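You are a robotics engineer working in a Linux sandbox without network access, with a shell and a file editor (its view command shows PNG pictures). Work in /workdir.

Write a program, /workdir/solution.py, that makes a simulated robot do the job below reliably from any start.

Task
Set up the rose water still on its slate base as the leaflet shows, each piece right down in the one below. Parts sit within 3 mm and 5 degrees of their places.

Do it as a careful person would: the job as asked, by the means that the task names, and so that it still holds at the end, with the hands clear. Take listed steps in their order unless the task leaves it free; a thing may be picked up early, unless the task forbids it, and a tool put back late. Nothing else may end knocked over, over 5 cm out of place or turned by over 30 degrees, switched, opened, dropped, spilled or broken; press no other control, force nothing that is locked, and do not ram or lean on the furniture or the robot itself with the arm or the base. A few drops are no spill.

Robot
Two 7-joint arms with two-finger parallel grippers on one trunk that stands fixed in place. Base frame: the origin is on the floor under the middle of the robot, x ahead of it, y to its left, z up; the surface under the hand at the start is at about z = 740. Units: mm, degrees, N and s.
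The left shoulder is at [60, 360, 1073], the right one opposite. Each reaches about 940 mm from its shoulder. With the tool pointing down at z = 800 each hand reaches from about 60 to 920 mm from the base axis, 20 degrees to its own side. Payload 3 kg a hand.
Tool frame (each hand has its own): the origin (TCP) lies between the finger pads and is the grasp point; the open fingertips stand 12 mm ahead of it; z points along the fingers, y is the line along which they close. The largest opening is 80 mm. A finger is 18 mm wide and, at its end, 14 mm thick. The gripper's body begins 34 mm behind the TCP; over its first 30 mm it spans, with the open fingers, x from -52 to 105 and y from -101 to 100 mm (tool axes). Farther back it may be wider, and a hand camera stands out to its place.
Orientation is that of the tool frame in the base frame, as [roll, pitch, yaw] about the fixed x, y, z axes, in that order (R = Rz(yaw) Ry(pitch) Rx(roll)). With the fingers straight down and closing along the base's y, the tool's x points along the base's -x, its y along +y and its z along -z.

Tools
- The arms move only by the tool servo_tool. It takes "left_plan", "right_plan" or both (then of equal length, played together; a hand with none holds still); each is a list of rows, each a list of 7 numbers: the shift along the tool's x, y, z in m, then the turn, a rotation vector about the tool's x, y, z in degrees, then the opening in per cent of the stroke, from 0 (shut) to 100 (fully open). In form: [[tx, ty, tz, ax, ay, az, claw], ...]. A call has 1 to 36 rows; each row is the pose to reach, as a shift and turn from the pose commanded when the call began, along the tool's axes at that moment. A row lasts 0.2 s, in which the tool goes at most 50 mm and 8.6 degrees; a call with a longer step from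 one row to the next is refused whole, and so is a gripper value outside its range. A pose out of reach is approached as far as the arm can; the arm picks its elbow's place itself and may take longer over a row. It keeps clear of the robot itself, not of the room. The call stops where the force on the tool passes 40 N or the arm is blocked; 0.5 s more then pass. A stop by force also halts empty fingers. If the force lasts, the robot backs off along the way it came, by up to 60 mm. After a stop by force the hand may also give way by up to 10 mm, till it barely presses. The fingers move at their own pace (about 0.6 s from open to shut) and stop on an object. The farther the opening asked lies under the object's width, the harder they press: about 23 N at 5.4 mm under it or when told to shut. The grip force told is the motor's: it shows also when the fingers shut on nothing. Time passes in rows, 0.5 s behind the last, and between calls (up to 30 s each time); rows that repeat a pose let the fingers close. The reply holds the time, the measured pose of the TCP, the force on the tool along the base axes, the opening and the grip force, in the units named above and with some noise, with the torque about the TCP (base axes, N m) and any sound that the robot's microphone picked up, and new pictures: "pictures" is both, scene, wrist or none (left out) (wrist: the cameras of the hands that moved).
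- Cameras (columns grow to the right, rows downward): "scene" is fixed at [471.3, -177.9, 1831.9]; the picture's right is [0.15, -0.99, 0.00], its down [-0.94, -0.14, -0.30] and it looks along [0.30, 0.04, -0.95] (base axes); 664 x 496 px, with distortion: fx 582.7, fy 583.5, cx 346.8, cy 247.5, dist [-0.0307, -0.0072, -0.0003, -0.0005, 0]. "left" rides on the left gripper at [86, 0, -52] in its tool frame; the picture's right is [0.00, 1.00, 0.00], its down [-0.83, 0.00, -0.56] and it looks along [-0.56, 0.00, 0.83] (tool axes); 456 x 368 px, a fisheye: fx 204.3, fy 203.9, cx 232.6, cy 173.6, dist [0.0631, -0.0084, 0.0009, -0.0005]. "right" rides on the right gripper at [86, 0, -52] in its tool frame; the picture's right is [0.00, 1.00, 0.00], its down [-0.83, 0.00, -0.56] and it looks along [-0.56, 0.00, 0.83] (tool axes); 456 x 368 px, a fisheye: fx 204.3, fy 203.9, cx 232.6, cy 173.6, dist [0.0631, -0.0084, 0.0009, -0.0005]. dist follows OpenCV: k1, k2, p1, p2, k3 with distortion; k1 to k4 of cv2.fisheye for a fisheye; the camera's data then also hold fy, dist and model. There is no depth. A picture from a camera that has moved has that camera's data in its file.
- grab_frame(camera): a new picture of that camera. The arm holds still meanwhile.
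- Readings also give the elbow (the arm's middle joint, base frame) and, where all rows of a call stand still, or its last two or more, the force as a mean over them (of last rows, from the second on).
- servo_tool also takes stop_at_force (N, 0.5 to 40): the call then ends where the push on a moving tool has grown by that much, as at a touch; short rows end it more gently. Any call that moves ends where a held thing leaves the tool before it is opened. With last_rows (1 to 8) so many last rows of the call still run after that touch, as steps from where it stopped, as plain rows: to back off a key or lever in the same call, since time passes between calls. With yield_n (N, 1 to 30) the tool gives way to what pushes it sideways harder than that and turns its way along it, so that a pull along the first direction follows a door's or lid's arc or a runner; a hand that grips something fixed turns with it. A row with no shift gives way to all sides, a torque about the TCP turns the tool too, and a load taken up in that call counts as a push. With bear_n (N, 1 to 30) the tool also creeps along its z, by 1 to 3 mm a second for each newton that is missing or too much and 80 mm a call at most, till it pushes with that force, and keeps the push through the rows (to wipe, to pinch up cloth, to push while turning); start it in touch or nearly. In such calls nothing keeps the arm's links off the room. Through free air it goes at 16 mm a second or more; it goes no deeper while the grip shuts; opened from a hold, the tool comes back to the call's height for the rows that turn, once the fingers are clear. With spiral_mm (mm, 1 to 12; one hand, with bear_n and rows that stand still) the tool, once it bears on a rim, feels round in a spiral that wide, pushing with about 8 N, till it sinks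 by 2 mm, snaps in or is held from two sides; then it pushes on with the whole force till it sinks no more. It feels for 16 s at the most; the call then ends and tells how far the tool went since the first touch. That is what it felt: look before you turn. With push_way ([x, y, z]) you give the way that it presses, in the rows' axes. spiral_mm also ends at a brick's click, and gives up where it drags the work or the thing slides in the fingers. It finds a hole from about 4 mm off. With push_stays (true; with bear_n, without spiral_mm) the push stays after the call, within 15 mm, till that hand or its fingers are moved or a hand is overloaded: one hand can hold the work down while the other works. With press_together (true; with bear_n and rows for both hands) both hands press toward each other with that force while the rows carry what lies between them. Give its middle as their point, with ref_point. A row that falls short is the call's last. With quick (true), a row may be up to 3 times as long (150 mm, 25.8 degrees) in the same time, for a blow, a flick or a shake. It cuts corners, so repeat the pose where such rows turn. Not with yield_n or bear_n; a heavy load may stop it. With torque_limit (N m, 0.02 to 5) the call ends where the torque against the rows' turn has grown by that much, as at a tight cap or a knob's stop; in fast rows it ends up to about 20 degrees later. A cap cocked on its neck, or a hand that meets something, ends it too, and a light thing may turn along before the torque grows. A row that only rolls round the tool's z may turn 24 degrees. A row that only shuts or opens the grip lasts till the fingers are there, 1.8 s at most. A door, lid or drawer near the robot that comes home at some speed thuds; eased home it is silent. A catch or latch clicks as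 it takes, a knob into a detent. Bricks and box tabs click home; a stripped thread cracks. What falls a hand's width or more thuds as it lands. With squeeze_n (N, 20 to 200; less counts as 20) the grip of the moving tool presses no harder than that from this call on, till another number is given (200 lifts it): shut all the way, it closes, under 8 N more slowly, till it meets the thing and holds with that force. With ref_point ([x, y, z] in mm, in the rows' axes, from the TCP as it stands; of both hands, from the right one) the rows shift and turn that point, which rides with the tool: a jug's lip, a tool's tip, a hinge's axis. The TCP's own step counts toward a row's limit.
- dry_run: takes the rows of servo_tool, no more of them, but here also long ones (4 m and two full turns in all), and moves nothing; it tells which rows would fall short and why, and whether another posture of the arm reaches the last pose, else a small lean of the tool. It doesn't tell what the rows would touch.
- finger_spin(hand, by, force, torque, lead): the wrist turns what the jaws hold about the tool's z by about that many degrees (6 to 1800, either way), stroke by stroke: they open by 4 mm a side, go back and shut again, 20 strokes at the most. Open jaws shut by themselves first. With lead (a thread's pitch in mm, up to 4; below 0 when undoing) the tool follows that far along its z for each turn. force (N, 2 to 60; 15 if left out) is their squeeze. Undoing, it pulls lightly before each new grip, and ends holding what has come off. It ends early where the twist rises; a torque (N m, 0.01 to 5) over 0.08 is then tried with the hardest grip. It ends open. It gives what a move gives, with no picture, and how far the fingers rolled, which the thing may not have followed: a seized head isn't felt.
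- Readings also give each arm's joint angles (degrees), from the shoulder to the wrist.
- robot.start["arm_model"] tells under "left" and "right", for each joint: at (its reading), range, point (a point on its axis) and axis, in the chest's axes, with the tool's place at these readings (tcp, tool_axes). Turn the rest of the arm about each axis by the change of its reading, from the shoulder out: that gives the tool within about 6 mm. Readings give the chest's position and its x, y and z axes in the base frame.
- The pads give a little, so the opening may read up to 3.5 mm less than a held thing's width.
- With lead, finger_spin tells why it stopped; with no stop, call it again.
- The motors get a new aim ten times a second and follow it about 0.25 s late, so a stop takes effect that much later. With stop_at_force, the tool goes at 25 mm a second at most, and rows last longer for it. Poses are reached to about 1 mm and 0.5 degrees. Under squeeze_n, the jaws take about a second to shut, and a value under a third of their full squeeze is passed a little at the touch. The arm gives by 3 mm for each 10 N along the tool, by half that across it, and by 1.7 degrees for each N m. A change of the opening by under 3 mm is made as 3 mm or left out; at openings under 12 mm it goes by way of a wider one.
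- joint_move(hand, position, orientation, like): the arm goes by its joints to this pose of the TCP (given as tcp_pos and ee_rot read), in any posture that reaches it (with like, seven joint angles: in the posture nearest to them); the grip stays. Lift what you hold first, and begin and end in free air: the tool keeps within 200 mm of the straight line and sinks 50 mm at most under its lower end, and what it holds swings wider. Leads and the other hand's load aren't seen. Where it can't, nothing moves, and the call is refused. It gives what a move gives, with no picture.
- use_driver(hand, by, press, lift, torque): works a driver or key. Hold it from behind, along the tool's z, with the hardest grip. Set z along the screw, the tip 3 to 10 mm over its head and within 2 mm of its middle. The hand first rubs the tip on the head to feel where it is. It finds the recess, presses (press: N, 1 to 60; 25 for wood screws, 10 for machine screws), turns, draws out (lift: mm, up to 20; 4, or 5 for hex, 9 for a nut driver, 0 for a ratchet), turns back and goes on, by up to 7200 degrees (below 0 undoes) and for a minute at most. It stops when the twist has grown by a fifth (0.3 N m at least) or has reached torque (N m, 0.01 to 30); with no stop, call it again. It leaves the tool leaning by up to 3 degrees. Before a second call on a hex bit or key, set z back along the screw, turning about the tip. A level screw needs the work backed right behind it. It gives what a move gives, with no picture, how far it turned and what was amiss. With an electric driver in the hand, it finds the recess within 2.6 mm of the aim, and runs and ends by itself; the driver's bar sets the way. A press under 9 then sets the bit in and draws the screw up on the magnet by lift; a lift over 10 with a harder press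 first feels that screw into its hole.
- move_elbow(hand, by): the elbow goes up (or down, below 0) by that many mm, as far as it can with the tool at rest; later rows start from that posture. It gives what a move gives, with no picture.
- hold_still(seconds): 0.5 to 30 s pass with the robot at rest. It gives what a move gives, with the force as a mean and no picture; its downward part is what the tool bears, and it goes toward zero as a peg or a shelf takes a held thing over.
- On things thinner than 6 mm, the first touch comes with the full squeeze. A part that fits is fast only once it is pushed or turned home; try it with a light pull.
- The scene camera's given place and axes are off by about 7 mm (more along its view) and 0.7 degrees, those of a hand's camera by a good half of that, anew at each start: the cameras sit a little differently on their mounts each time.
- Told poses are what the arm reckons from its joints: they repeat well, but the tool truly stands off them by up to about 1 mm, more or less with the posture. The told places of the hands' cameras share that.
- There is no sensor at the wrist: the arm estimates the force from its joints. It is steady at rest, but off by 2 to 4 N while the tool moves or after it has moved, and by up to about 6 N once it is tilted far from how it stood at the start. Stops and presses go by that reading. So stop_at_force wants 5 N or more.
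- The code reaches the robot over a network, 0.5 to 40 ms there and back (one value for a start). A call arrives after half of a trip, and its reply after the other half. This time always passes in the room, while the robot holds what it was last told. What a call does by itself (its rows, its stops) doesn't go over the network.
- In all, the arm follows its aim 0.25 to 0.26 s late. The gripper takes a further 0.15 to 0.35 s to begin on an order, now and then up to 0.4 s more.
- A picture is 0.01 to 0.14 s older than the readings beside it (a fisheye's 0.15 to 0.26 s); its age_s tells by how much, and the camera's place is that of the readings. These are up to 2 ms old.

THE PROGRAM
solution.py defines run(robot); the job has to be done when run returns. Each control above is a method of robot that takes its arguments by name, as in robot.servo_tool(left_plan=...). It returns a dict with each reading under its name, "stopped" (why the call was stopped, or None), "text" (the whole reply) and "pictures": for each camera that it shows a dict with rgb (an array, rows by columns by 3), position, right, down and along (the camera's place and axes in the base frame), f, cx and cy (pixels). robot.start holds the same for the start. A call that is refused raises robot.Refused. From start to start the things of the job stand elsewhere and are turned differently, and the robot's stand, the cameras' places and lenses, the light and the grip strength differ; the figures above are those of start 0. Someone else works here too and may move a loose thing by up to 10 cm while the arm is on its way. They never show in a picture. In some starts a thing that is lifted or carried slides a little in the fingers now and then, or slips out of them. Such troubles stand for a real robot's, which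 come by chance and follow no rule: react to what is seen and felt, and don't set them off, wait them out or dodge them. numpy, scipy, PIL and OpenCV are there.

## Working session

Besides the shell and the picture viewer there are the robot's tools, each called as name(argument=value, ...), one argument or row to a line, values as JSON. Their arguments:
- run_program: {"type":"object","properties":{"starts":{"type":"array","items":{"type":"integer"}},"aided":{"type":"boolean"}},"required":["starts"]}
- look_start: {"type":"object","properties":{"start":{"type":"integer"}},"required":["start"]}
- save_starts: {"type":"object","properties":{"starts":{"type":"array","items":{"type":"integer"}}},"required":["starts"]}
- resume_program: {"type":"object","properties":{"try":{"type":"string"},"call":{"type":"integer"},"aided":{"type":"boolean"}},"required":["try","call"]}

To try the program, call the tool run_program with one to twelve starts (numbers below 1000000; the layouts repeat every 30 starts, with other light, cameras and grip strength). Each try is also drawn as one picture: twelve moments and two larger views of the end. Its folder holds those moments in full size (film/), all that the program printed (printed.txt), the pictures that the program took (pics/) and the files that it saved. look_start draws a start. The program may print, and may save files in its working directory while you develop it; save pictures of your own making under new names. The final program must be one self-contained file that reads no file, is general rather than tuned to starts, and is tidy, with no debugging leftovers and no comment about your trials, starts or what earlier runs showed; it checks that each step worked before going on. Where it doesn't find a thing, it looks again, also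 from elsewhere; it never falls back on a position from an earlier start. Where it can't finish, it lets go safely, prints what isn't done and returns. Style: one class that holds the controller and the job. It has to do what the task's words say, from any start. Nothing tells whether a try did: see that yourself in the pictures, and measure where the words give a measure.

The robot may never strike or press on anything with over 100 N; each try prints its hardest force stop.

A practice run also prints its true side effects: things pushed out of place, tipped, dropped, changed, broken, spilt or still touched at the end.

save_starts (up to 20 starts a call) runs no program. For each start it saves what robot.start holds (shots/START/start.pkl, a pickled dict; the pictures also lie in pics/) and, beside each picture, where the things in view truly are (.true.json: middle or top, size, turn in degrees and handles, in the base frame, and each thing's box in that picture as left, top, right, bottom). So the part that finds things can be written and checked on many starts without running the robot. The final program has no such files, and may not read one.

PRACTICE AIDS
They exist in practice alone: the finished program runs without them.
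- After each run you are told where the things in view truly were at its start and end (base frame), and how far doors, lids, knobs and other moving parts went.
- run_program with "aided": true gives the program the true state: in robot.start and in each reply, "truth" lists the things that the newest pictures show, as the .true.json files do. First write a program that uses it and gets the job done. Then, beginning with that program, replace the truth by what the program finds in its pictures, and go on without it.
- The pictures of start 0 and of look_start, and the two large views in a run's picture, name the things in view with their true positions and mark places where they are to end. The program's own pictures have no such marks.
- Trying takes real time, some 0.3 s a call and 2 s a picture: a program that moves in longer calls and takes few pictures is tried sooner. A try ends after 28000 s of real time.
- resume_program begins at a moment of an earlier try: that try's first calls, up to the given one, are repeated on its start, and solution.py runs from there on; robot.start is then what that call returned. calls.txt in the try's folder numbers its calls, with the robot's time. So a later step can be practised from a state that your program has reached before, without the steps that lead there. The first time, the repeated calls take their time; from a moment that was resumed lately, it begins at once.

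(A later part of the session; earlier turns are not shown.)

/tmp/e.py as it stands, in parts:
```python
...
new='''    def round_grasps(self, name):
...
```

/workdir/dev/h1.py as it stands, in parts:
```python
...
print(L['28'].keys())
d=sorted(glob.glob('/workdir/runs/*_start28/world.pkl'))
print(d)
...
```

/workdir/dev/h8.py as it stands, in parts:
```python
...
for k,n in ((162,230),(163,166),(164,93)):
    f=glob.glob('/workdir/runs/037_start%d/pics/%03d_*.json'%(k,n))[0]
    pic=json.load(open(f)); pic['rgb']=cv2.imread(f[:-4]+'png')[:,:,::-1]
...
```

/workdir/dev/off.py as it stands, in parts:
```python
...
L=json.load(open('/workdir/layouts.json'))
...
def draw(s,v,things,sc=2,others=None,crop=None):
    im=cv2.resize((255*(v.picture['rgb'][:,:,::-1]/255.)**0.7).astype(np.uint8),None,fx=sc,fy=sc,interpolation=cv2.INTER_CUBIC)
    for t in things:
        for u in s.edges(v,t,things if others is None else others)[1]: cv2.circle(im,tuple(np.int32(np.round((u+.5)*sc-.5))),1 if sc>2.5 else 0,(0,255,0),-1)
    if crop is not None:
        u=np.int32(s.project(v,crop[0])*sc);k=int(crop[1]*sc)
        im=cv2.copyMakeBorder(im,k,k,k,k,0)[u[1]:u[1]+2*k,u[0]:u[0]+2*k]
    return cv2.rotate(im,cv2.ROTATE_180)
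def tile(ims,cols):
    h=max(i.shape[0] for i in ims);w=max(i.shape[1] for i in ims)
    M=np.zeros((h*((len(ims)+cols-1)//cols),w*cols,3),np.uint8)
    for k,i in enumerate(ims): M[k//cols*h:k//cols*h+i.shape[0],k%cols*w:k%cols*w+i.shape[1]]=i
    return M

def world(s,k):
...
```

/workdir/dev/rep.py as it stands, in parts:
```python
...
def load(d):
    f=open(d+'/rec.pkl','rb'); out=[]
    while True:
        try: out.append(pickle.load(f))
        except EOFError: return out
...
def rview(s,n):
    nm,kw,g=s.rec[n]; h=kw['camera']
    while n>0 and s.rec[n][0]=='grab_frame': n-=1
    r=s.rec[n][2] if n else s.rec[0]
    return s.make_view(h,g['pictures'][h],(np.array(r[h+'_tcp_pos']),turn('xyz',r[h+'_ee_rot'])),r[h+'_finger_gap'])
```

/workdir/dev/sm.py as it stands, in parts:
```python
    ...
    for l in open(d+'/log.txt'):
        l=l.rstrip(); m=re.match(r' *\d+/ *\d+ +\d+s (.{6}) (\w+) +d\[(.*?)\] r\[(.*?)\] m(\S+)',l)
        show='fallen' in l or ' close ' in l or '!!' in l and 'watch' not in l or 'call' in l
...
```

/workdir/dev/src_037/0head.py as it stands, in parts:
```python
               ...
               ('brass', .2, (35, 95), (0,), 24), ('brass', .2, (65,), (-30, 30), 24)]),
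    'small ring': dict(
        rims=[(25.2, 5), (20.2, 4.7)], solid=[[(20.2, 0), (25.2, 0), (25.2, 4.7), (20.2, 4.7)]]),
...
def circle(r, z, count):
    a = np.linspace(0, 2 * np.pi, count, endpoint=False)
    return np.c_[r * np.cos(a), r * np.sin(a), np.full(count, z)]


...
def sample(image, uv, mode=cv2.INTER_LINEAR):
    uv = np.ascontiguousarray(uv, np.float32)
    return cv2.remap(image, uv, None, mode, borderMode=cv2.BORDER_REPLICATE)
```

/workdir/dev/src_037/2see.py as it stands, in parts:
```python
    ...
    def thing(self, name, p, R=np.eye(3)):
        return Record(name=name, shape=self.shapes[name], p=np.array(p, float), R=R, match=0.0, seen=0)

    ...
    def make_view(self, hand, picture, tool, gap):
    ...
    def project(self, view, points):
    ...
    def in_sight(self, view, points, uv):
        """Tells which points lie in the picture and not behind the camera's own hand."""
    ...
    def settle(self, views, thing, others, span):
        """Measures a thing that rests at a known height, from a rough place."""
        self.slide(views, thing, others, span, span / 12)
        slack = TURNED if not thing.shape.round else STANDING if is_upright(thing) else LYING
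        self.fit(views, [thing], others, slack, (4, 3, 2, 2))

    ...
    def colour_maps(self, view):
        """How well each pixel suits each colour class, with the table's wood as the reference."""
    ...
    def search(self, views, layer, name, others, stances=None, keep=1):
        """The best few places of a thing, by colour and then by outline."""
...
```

```bash
cd /workdir && grep -h ' atseat ' runs/0[23]*/log.txt | cut -c14- | awk '{print}' | sort | awk '{k=$1" "$2; print}' | cut -c1-90 | head -80; echo; grep -h 'slate  there' runs/0*/log.txt | sed 's/.* m//' | awk '{printf "%.1f\n",int($1*20)/20*10}' | sort -n | uniq -c; for k in 2 9; do echo == $k; grep -e 'tea' runs/038_start$k/log.txt | cut -c1-130| head -40; done
```

```text
 boiler atseat d[-0.0 -1.7 -1.2] r[0.2 -0.2 0.0] m0.18 n682
 onion  atseat d[-0.3 0.6 0.8] r[0.5 0.8 -0.0] m0.60 n215
 onion  atseat d[-0.5 -0.2 2.4] r[0.1 0.1 -0.0] m0.58 n364
 onion  atseat d[0.7 0.8 3.4] r[-0.2 -0.6 0.0] m0.48 n300
 petal  atseat d[-0.5 -0.2 8.4] r[-1.1 -1.3 0.0] m0.28 n1160
 petal  atseat d[-0.5 2.4 10.0] r[1.1 -1.5 0.0] m0.21 n1222
 petal  atseat d[-0.8 2.5 9.6] r[-0.5 -0.4 0.0] m0.22 n1222
 petal  atseat d[-1.0 2.9 10.4] r[1.4 -1.1 0.0] m0.22 n1226
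 petal  atseat d[-1.4 -0.7 8.7] r[-1.8 0.4 0.0] m0.28 n1170
 petal  atseat d[-1.6 -0.3 9.3] r[-0.6 -0.3 0.0] m0.27 n1230
 petal  atseat d[0.1 -1.4 -0.1] r[-3.3 -0.0 0.0] m0.22 n1157
 petal  atseat d[0.7 -1.9 4.1] r[-2.3 0.7 0.0] m0.29 n1201
 petal  atseat d[1.0 1.4 4.9] r[-1.2 -0.3 0.0] m0.22 n1202
 petal  atseat d[1.6 -2.0 -0.3] r[-0.7 -2.7 0.0] m0.29 n1152
 petal  atseat d[2.5 -1.9 0.2] r[-2.2 -1.9 0.0] m0.28 n1162
 pipe   atseat d[-1.0 1.0 -20.9] r[-1.0 -6.8 -0.1] m0.31 n278
 pipe   atseat d[21.0 -3.8 -36.1] r[0.4 0.3 0.1] m0.32 n344
 stove  atseat d[3.6 1.6 5.2] r[-2.6 -1.9 0.0] m0.24 n850
 tea li atseat d[-0.4 0.7 3.6] r[-0.4 0.6 0.0] m0.43 n329
 tea li atseat d[-2.9 0.1 -4.6] r[-1.0 -1.2 0.0] m0.75 n220
 tea li atseat d[0.2 -10.1 -2.3] r[-0.7 -0.9 0.0] m0.41 n228
 tea li atseat d[0.7 -10.1 -5.4] r[-1.3 -0.5 0.0] m0.39 n219
 tea li atseat d[0.7 -10.1 -5.7] r[-0.6 -0.8 0.0] m0.40 n220
 tea li atseat d[0.9 -10.2 -2.8] r[-0.8 -0.9 0.0] m0.42 n227
 tea li atseat d[0.9 -10.2 -3.1] r[-1.1 -0.6 0.0] m0.42 n227
 tea li atseat d[0.9 -10.3 -5.3] r[-1.2 -0.7 0.0] m0.41 n219
 tea li atseat d[0.9 -10.3 -5.7] r[-1.0 -0.4 0.0] m0.39 n219
 tea li atseat d[1.0 -10.7 -4.8] r[-0.9 -0.8 0.0] m0.40 n219
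 tea li atseat d[1.1 -10.0 -6.3] r[-1.4 -0.5 0.0] m0.42 n218
 tea li atseat d[1.6 -10.5 1.0] r[-1.9 -1.3 0.0] m0.38 n314
 tea li atseat d[1.7 -9.9 -5.5] r[-1.4 -0.2 0.0] m0.38 n219
 tea li atseat d[2.0 0.5 3.3] r[-2.3 0.2 0.0] m0.56 n329
 tea li atseat d[2.2 0.6 2.2] r[-1.6 -0.2 0.0] m0.56 n324
 tea li atseat d[2.3 2.2 -7.5] r[3.4 -0.8 0.0] m0.69 n212
 tea li atseat d[3.4 -11.0 0.2] r[-0.3 -0.1 0.0] m0.39 n272
bottle atseat d[-0.5 -1.1 -4.6] r[-0.6 0.9 0.0] m0.45 n754
coil c atseat d[-2.2 -0.2 -0.3] r[0.2 -0.2 0.0] m0.61 n983
onion  atseat d[0.0 0.0 0.0] r[0.0 0.0 0.0] m0.00 n0
onion  atseat d[0.0 0.0 0.0] r[0.0 0.0 0.0] m0.00 n0
petal  atseat d[1.7 2.3 5.6] r[0.3 -1.6 0.0] m0.22 n1205
petal  atseat d[4.6 -0.2 -1.1] r[-2.1 -3.6 0.0] m0.22 n1169
s petal  atseat d[0.1 -1.0 9.0] r[-2.2 -1.9 0.0] m0.28 n1168
tea li atseat d[-0.1 1.1 0.3] r[0.2 0.9 -0.0] m0.59 n307
tea li atseat d[-0.1 1.1 1.4] r[0.2 -0.6 0.0] m0.86 n324
tea li atseat d[-0.3 -0.2 -1.0] r[-0.9 0.5 0.0] m0.50 n236
tea li atseat d[-0.3 -0.7 0.2] r[-0.3 1.2 0.0] m0.54 n312
tea li atseat d[-0.3 0.5 3.5] r[-0.1 1.7 0.0] m0.51 n331
tea li atseat d[-0.4 -1.3 -1.6] r[-0.6 -0.3 0.0] m0.46 n231
tea li atseat d[-0.4 0.9 -7.3] r[0.1 -1.6 0.0] m0.57 n220
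tea li atseat d[-0.7 -1.0 -1.1] r[-1.1 0.7 0.0] m0.47 n236
tea li atseat d[-3.1 -2.4 -1.2] r[-0.1 -0.3 0.0] m0.49 n226
tea li atseat d[0.2 -9.2 -1.6] r[-0.8 0.8 0.0] m0.36 n230
tea li atseat d[0.2 0.9 -6.9] r[-1.9 -0.5 0.0] m0.73 n216
tea li atseat d[0.2 1.8 1.5] r[-2.5 -0.1 0.0] m0.51 n306
tea li atseat d[0.6 3.2 -2.8] r[-0.4 -0.8 0.0] m0.56 n229
tea li atseat d[0.7 0.9 -0.4] r[0.0 -0.9 0.0] m0.88 n241
tea li atseat d[0.7 0.9 0.3] r[-0.3 0.7 0.0] m0.52 n324
tea li atseat d[0.8 0.6 -0.2] r[-1.6 1.4 0.0] m0.56 n307
tea li atseat d[0.9 0.5 1.1] r[-1.2 -0.1 0.0] m0.56 n332
tea li atseat d[1.0 -9.8 -2.8] r[-0.5 -0.6 0.0] m0.41 n227
tea li atseat d[1.1 -10.7 -6.4] r[-1.8 -0.8 0.0] m0.39 n219
tea li atseat d[1.2 0.7 -0.4] r[-1.0 -0.4 0.0] m0.57 n269
tea li atseat d[2.2 0.6 1.6] r[-1.2 0.2 0.0] m0.56 n324
tea li atseat d[2.6 -10.9 -5.4] r[-1.9 -0.4 0.0] m0.41 n219

      1 2.0
      3 4.5
      6 5.0
     12 5.5
     14 6.0
     56 6.5
    114 7.0
    151 7.5
    130 8.0
     63 8.5
      1 9.0
== 2
 34/14   51s tea li found  [611.7 100.4 740.0] m0.58 axis [-0.0 -0.0 57.3]
 34/14   51s tea li plan   [611.7 100.4 740.0] left lean -0 cost 2.7 yaw -72->-72 
 42/15   68s tea li hover  d[0.4 -3.1 -0.0] r[-0.0 0.0 0.0] m0.79 n82
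 44/16   75s tea li low    d[-0.5 -0.5 0.0] r[-0.0 -0.0 -0.0] m0.62 n82
 46/17   77s tea li grip   d[-0.5 0.4 -0.0] r[-0.0 0.0 0.0] m0.62 n48 at[611.5 97.6 740.0] gap 36.5 80.0 F 17 0
 48/17   82s !! test drop of the tea light at [712.  86. 794.]
 52/18   91s !! truth tea light [655.0, 89.0, 748.0] tilt 180
 68/25  110s tea li found  [654.8 89.4 740.0] m0.56 axis [0.0 -0.0 57.3]
 68/25  110s tea li plan   [654.8 89.4 740.0] left lean -0 cost 7.7 yaw -60->-60 
 73/26  121s tea li hover  d[1.2 0.6 -0.0] r[0.0 0.0 -0.0] m0.72 n82
 75/27  128s tea li low    d[-0.6 -0.6 -0.0] r[-0.0 -0.0 -0.0] m0.71 n83
 77/28  130s tea li grip   d[-0.0 -0.3 0.0] r[0.0 -0.0 -0.0] m0.62 n48 at[656.0 89.7 740.0] gap 36.5 80.0 F 18 0
 81/29  136s !! test drop of the tea light at [764. 100. 794.]
 85/30  144s !! truth tea light [735.0, 81.0, 767.0] tilt 170
112/40  180s tea li atseat d[-0.1 1.1 0.3] r[0.2 0.9 -0.0] m0.59 n307
112/40  180s tea li plan   [771.7 104.5 756.0] left lean -0 cost 0.0 yaw 0->0 
114/41  185s tea li hover  d[-5.9 0.7 -0.0] r[0.0 0.0 -0.0] m0.89 n64
116/42  192s tea li low    d[-6.8 2.2 0.0] r[-0.0 -0.0 0.0] m0.39 n78
119/42  199s !! the fingers did not close on the tea light
145/53  238s tea li atseat d[0.2 0.9 -6.9] r[-1.9 -0.5 0.0] m0.73 n216
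145/53  238s !! no way was found to move the tea light
176/64  286s tea li atseat d[0.2 1.8 1.5] r[-2.5 -0.1 0.0] m0.51 n306
194/70  327s tea li close  [738.5 82.4 761.5] m0.73 axis [-12.1 -3.5 55.9]
194/70  327s tea li fallen [738.5 82.4 761.5] m0.73 axis [-12.1 -3.5 55.9]
194/70  327s tea li plan   [738.5 82.4 761.5] left lean 7 cost 0.6 yaw -5->-36 
196/71  334s tea li hover  d[-1.5 0.2 -0.4] r[0.2 0.3 0.0] m0.81 n81
198/72  340s tea li low    d[2.1 -0.7 -0.5] r[0.6 1.0 0.2] m0.79 n82
200/73  342s tea li grip   d[-0.0 -0.7 -0.0] r[-0.0 0.0 -0.0] m0.38 n47 at[736.9 81.9 761.0] gap 36.3 80.0 F 16 0
204/74  347s !! test drop of the tea light at [766.  97. 791.]
208/75  357s !! truth tea light [739.0, 70.0, 764.0] tilt 180
231/85  391s tea li atseat d[-0.3 0.5 3.5] r[-0.1 1.7 0.0] m0.51 n331
239/88  406s tea li close  [755.5 170.2 778.1] m0.32 axis [-9.2 56.4 4.4]
239/88  406s !! not found: tea light
268/99  448s tea li atseat d[-0.4 0.9 -7.3] r[0.1 -1.6 0.0] m0.57 n220
268/99  448s !! no way was found to move the tea light
299/110  498s tea li atseat d[-0.4 0.7 3.6] r[-0.4 0.6 0.0] m0.43 n329
309/113  515s tea li close  [740.1 71.1 757.9] m0.67 axis [-0.9 -1.1 57.3]
309/113  515s tea li fallen [740.1 71.1 757.9] m0.67 axis [-0.9 -1.1 57.3]
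309/113  515s tea li plan   [740.1 71.1 757.9] left lean -1 cost 0.0 yaw -108->-108 
314/114  526s tea li hover  d[0.2 -0.5 0.1] r[-0.5 0.4 -0.0] m0.80 n82
== 9
 36/14   52s tea li found  [666.7 20.4 740.0] m0.71 axis [0.0 0.0 57.3]
 36/14   52s tea li plan   [666.7 20.4 740.0] left lean -0 cost 0.7 yaw -12->-12 
 41/15   65s tea li hover  d[1.2 -0.6 0.0] r[-0.0 -0.0 0.0] m0.76 n82
 43/16   73s tea li low    d[1.1 0.8 0.0] r[-0.0 -0.0 0.0] m0.49 n82
 45/17   74s tea li grip   d[-0.5 0.5 -0.0] r[0.0 -0.0 0.0] m0.63 n48 at[667.4 20.4 740.0] gap 36.7 79.9 F 21 0
 47/17   78s !! test drop of the tea light at [729.  10. 788.]
 54/18   90s !! truth tea light [650.0, 38.0, 748.0] tilt 180
 70/25  108s tea li found  [649.0 36.8 740.0] m0.66 axis [-0.0 0.0 57.3]
 70/25  108s tea li plan   [649.0 36.8 740.0] left lean 0 cost 0.8 yaw -120->-120 
 73/26  119s tea li hover  d[1.9 0.8 -0.0] r[0.0 -0.0 0.0] m0.69 n82
 75/27  126s tea li low    d[0.4 -0.2 -0.0] r[-0.0 0.0 -0.0] m0.53 n82
 77/28  128s tea li grip   d[-0.2 -0.2 -0.0] r[-0.0 0.0 -0.0] m0.57 n48 at[650.7 37.4 740.0] gap 36.4 79.9 F 21 0
 82/30  133s tea li load   d[-0.3 -0.6 -0.2] r[-0.4 0.2 0.0] m0.76 n47
 84/30  139s tea li press  d[0.8 -0.4 -0.1] r[0.0 0.2 -0.0] m0.57 n48
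 87/31  142s tea li placed d[-0.4 -0.6 -0.9] r[-0.6 1.0 0.0] m0.93 n59 at[773.9 63.7 755.1]
```

```bash
cd /workdir/dev && cat > w1.py <<'E'
from rep import *
ims=[]
for d,calls in (('038_start9',(43,46,47,73,75,77,82,87)),('038_start2',(42,44,46,73,75,77,196,198))):
    s=new(); s.rec=load('/workdir/runs/'+d)
    idx=[i for i in range(1,len(s.rec)) if s.rec[i][0]=='grab_frame']
    for c in calls:
        n=max(i for i in idx if i<=c)
        v=rview(s,n); tr=[t for t in s.rec[n][2].get('truth') or [] if t['name']=='tea light']
        ctr=np.array(tr[0]['centre'],float) if tr else v.tool[0]
        im=draw(s,v,[],3,crop=(ctr,45)); cv2.putText(im,'%s %d t%s'%(d[4:],n,tr[0]['tilt'] if tr else '?'),(3,14),0,.5,(0,255,0),1); ims.append(im)
cv2.imwrite('/workdir/dev/w1.png',tile(ims,4))
E
python3 w1.py
```

```text
(no output)
```

View /workdir/dev/w1.png

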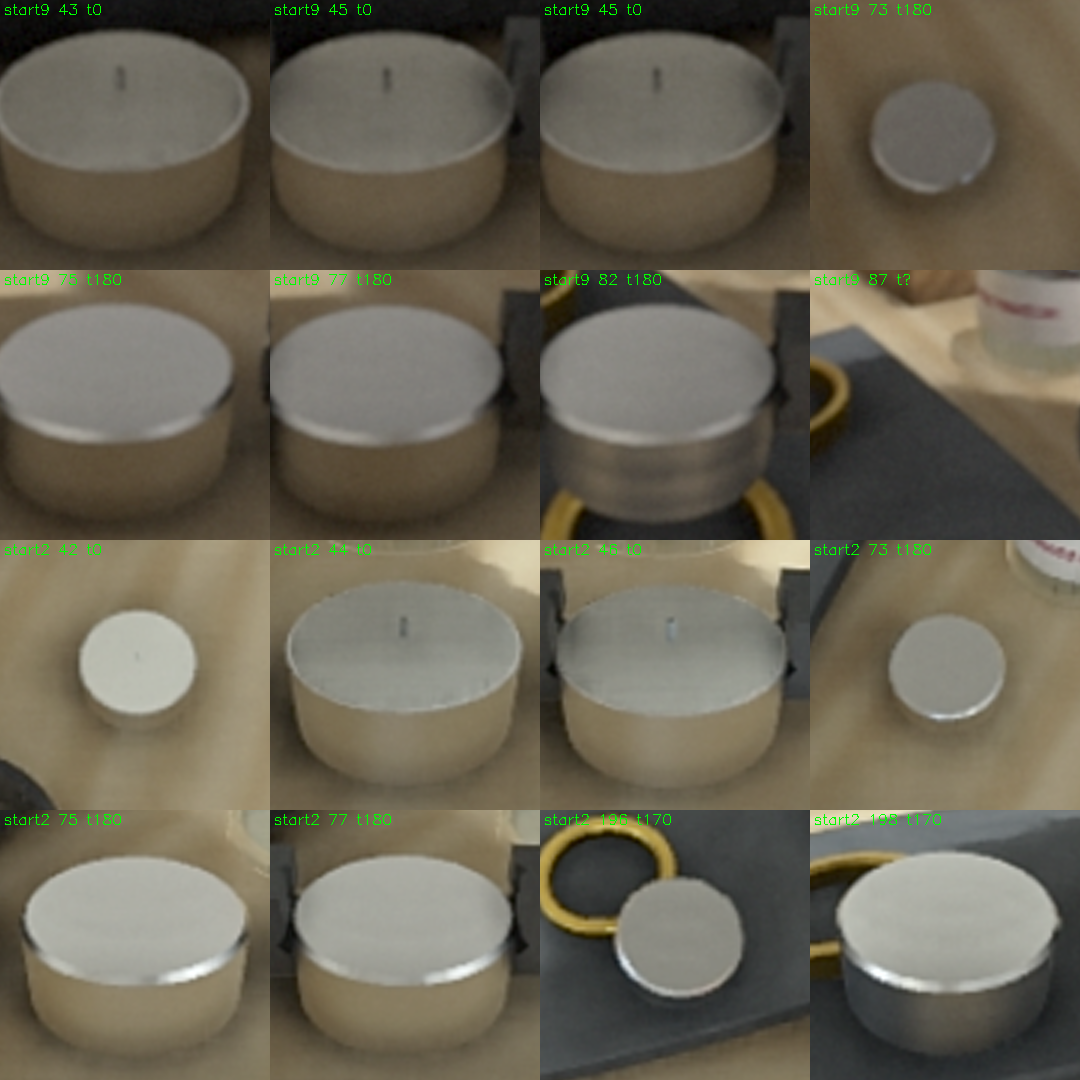

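```bash
cd /workdir/dev && cat > w2.py <<'E'
from rep import *
import re,os
from multiprocessing import Pool
def one(d):
    out=[]
    try: L=open(d+'/log.txt').read().split('\n')
    except Exception: return out
    lows=[(i,int(l.split('/')[0])) for i,l in enumerate(L) if 'tea li low' in l]
    if not lows: return out
    s=new(); 
    try: s.rec=load(d)
    except Exception: return out
    for i,n in lows:
        m=re.search(r'tea li grip.*at\[(.*?)\]',L[i+1])
        if not m or n>=len(s.rec) or s.rec[n][0]!='grab_frame': continue
        v=rview(s,n); t=s.thing('tea light',np.array(m[1].split(),float)); s.settle([v],t,[],9)
        tr=[x for x in s.rec[n][2].get('truth') or [] if x['name']=='tea light']
        out.append((d,n,tr[0]['tilt'] if tr else -1,t.match,t.p,v.picture,v.tool,v.gap,v.hand))
    return out
if __name__=='__main__':
    ds=sorted(glob.glob('/workdir/runs/0*_start*'))
    with Pool(4) as p: R=sum(p.map(one,ds),[])
    pickle.dump(R,open('wick.pkl','wb')); print(len(R))
E
nproc; time python3 w2.py
```

```text
2
149
real	1m0.340s
user	1m47.952s
sys	0m4.558s
```

```bash
cd /workdir/dev && cat > w3.py <<'E'
from rep import *
R=pickle.load(open('wick.pkl','rb')); s=new(); out=[]
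for d,n,tilt,m,p,pic,tool,gap,hand in R:
    v=s.make_view(hand,pic,tool,gap); t=s.thing('tea light',p)
    def sharp(pts):
        T=sample(v.tensor,s.project(v,t.p+pts@t.R.T)[None])[0]; return np.sqrt(T[:,0]+T[:,2])
    c=sharp(np.vstack([circle(r,z,16) for r in (0,1,2,3) for z in (16,18)])); o=sharp(circle(10,16,40))
    # contrast by tone
    g=v.tone.mean(2); D=np.abs(g-cv2.medianBlur(np.uint8(g),11))/v.scale
    e=sample(np.float32(D),s.project(v,t.p+np.vstack([circle(r,z,16) for r in (0,1,2,3) for z in (16,18)]))[None])[0]
    out.append((c.max(),np.median(o),e.max(),d[14:],n,tilt,m))
out.sort()
for o in out[:16]+out[70:73]+out[-3:]: print('%.2f %.2f ratio %.1f | %.2f %s %d tilt %s m%.2f'%(o[0],o[1],o[0]/o[1],*o[2:]))
E
python3 w3.py
```

```text
0.12 0.10 ratio 1.2 | 0.16 038_start2 75 tilt 180 m0.45
0.20 0.09 ratio 2.2 | 0.15 038_start9 75 tilt 180 m0.43
0.22 0.13 ratio 1.7 | 0.14 038_start2 316 tilt 180 m0.44
0.26 0.18 ratio 1.4 | 0.18 038_start2 198 tilt 170 m0.40
0.52 0.16 ratio 3.2 | 0.44 031_start140 43 tilt -1 m0.52
0.56 0.15 ratio 3.7 | 0.45 022_start16 40 tilt -1 m0.84
0.80 0.15 ratio 5.5 | 0.69 021_start21 39 tilt -1 m0.43
0.80 0.20 ratio 4.0 | 0.87 038_start27 165 tilt 0 m0.77
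0.90 0.12 ratio 7.7 | 0.67 020_start21 26 tilt 0 m0.42
0.93 0.17 ratio 5.6 | 1.08 021_start21 68 tilt -1 m0.51
0.95 0.11 ratio 8.8 | 1.05 023_start10 39 tilt 0 m0.48
0.96 0.19 ratio 5.0 | 0.92 031_start137 46 tilt -1 m0.63
1.05 0.21 ratio 5.0 | 0.70 018_start18 65 tilt -1 m0.23
1.20 0.16 ratio 7.7 | 1.68 022_start8 50 tilt -1 m0.53
1.24 0.17 ratio 7.5 | 1.63 036_start8 51 tilt 0 m0.51
1.27 0.11 ratio 11.1 | 1.19 027_start14 39 tilt 0 m0.43
2.65 0.21 ratio 12.8 | 3.16 025_start3 53 tilt 0 m0.37
2.68 0.13 ratio 20.1 | 3.33 020_start20 78 tilt 0 m0.70
2.71 0.45 ratio 6.1 | 2.86 018_start4 54 tilt -1 m0.47
5.90 0.32 ratio 18.7 | 0.76 038_start21 937 tilt 0 m0.28
6.47 0.22 ratio 29.4 | 7.73 026_start0 129 tilt 0 m0.88
8.17 2.24 ratio 3.6 | 5.70 022_start29 39 tilt -1 m0.43
```

```bash
cd /workdir/dev && cat > w4.py <<'E'
from rep import *
R=pickle.load(open('wick.pkl','rb')); s=new(); ims=[]
want={('031_start140',43),('022_start16',40),('021_start21',39),('038_start27',165)}
for d,n,tilt,m,p,pic,tool,gap,hand in R:
    if (d[14:],n) in want:
        s.rec=load(d)
        for k in (n,n+2):
            v=rview(s,k); t=s.thing('tea light',p); s.settle([v],t,[],6)
            T=sample(v.tensor,s.project(v,t.p+np.vstack([circle(r,z,16) for r in (0,1,2,3) for z in (16,18)]))[None])[0]
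            im=draw(s,v,[],3,crop=(t.p+[0,0,12],45)); cv2.putText(im,'%s %d %.2f'%(d[14:],k,np.sqrt(T[:,0]+T[:,2]).max()),(3,14),0,.5,(0,255,0),1); ims.append(im)
cv2.imwrite('w1.png',tile(ims,4))
E
python3 w4.py
```

```text
(no output)
```

View /workdir/dev/w1.png

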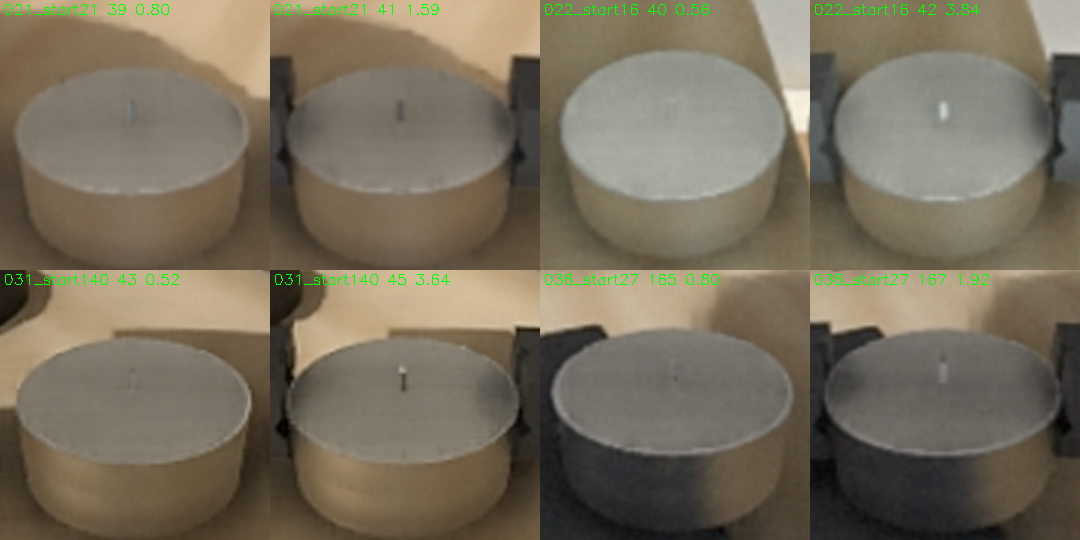

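```bash
cd /workdir/dev && cat > w5.py <<'E'
from rep import *
from multiprocessing import Pool
R=pickle.load(open('wick.pkl','rb'))
def one(d):
    s=new(); s.rec=load(d); out=[]
    for dd,n,tilt,m,p,pic,tool,gap,hand in R:
        if dd!=d: continue
        vals=[]
        for k in (n,n+2):
            if s.rec[k][0]!='grab_frame': continue
            v=rview(s,k); t=s.thing('tea light',p); s.settle([v],t,[],6)
            T=sample(v.tensor,s.project(v,t.p+np.vstack([circle(r,z,16) for r in (0,1,2,3) for z in (16,18)]))[None])[0]
            vals.append(np.sqrt(T[:,0]+T[:,2]).max())
        out.append((max(vals),np.round(vals,2),d[14:],n,tilt))
    return out
with Pool(2) as p: O=sum(p.map(one,sorted({r[0] for r in R})),[])
O.sort(key=lambda o:o[0])
for o in O[:12]: print(o)
E
python3 w5.py
```

```text
(np.float32(0.13302839), array([0.13, 0.13], dtype=float32), '038_start2', 75, 180)
(np.float32(0.20572874), array([0.21, 0.2 ], dtype=float32), '038_start9', 75, 180)
(np.float32(0.23194452), array([0.23, 0.21], dtype=float32), '038_start2', 316, 180)
(np.float32(0.2684951), array([0.26, 0.27], dtype=float32), '038_start2', 198, 170)
(np.float32(1.2599268), array([0.93, 1.26], dtype=float32), '021_start21', 68, -1)
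(np.float32(1.3781925), array([1.38, 1.31], dtype=float32), '023_start2', 39, 0)
(np.float32(1.4034529), array([1.4 , 1.27], dtype=float32), '026_start7', 39, 0)
(np.float32(1.4126852), array([0.89, 1.41], dtype=float32), '020_start21', 26, 0)
(np.float32(1.4239371), array([1.42, 1.25], dtype=float32), '023_start9', 39, 0)
(np.float32(1.5221614), array([1.32, 1.52], dtype=float32), '025_start7', 39, 0)
(np.float32(1.5401616), array([1.54, 1.41], dtype=float32), '028_start2', 40, 0)
(np.float32(1.5692688), array([1.41, 1.57], dtype=float32), '027_start9', 39, 0)
```

```bash
cd /workdir/dev && cat > w6.py <<'E'
from rep import *
import re,os,ast
for d in sorted(glob.glob('/workdir/runs/0[23]*_start*')):
    if not os.path.exists(d+'/log.txt'): continue
    L=open(d+'/log.txt').read().strip().split('\n')
    A=[l for l in L if 'tea li atseat' in l][:7]
    if not A: continue
    s=new(); s.rec=load(d); W,_=pickle.load(open(d+'/world.pkl','rb'))
    s.mount={h:np.array(m) for h,m in ast.literal_eval(L[-1][L[-1].index('{'):]).items()}
    for l in A:
        n=int(l.split('/')[0]); idx=[i for i in range(1,n+1) if s.rec[i][0]=='grab_frame'][-3:]
        D=np.array(re.search(r'd\[(.*?)\]',l)[1].split(),float); p=W['small ring'][1]+D
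        vals=[]
        for i in idx:
            v=rview(s,i); pts=p+circle(12,16,8); uv=s.project(v,pts)
            vals.append((sample(s.colour_maps(v)['white'],uv[None])[0]*s.in_sight(v,pts,uv)).mean())
        print(d[14:],l[14:],np.round(vals,2))
E
python3 w6.py
```

```text
028_start16 ea li atseat d[-0.1 1.1 1.4] r[0.2 -0.6 0.0] m0.86 n324 [1. 1. 1.]
038_start12 ea li atseat d[-0.4 -1.3 -1.6] r[-0.6 -0.3 0.0] m0.46 n231 [0. 0. 0.]
038_start12 ea li atseat d[-0.3 -0.7 0.2] r[-0.3 1.2 0.0] m0.54 n312 [0. 0. 0.]
038_start12 ea li atseat d[-0.3 -0.2 -1.0] r[-0.9 0.5 0.0] m0.50 n236 [0. 0. 0.]
038_start12 ea li atseat d[-0.7 -1.0 -1.1] r[-1.1 0.7 0.0] m0.47 n236 [0. 0. 0.]
038_start15 ea li atseat d[0.7 0.9 0.3] r[-0.3 0.7 0.0] m0.52 n324 [0. 0. 0.]
038_start15 ea li atseat d[0.9 0.5 1.1] r[-1.2 -0.1 0.0] m0.56 n332 [0. 0. 0.]
038_start15 ea li atseat d[1.2 0.7 -0.4] r[-1.0 -0.4 0.0] m0.57 n269 [0. 0. 0.]
038_start15 ea li atseat d[0.8 0.6 -0.2] r[-1.6 1.4 0.0] m0.56 n307 [0. 0. 0.]
038_start15 ea li atseat d[2.2 0.6 1.6] r[-1.2 0.2 0.0] m0.56 n324 [0. 0. 0.]
038_start15 tea li atseat d[2.0 0.5 3.3] r[-2.3 0.2 0.0] m0.56 n329 [0. 0. 0.]
038_start15 tea li atseat d[2.2 0.6 2.2] r[-1.6 -0.2 0.0] m0.56 n324 [0. 0. 0.]
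038_start2 ea li atseat d[-0.1 1.1 0.3] r[0.2 0.9 -0.0] m0.59 n307 [0. 0. 0.]
038_start2 ea li atseat d[0.2 0.9 -6.9] r[-1.9 -0.5 0.0] m0.73 n216 [0. 0. 0.]
038_start2 ea li atseat d[0.2 1.8 1.5] r[-2.5 -0.1 0.0] m0.51 n306 [0. 0. 0.]
038_start2 ea li atseat d[-0.3 0.5 3.5] r[-0.1 1.7 0.0] m0.51 n331 [0. 0. 0.]
038_start2 ea li atseat d[-0.4 0.9 -7.3] r[0.1 -1.6 0.0] m0.57 n220 [0. 0. 0.]
038_start2 tea li atseat d[-0.4 0.7 3.6] r[-0.4 0.6 0.0] m0.43 n329 [0. 0. 0.]
038_start21 ea li atseat d[0.6 3.2 -2.8] r[-0.4 -0.8 0.0] m0.56 n229 [0. 0. 0.]
038_start21 ea li atseat d[0.2 -9.2 -1.6] r[-0.8 0.8 0.0] m0.36 n230 [0. 0. 0.]
038_start21 ea li atseat d[1.0 -9.8 -2.8] r[-0.5 -0.6 0.0] m0.41 n227 [0. 0. 0.]
038_start21 ea li atseat d[2.6 -10.9 -5.4] r[-1.9 -0.4 0.0] m0.41 n219 [0. 0. 0.]
038_start21 ea li atseat d[1.1 -10.7 -6.4] r[-1.8 -0.8 0.0] m0.39 n219 [0. 0. 0.]
038_start21 tea li atseat d[1.1 -10.0 -6.3] r[-1.4 -0.5 0.0] m0.42 n218 [0. 0. 0.]
038_start21 tea li atseat d[1.7 -9.9 -5.5] r[-1.4 -0.2 0.0] m0.38 n219 [0. 0. 0.]
038_start24 ea li atseat d[0.7 0.9 -0.4] r[0.0 -0.9 0.0] m0.88 n241 [1.   1.   0.92]
038_start6 ea li atseat d[-3.1 -2.4 -1.2] r[-0.1 -0.3 0.0] m0.49 n226 [0.2  0.22 0.2 ]
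```

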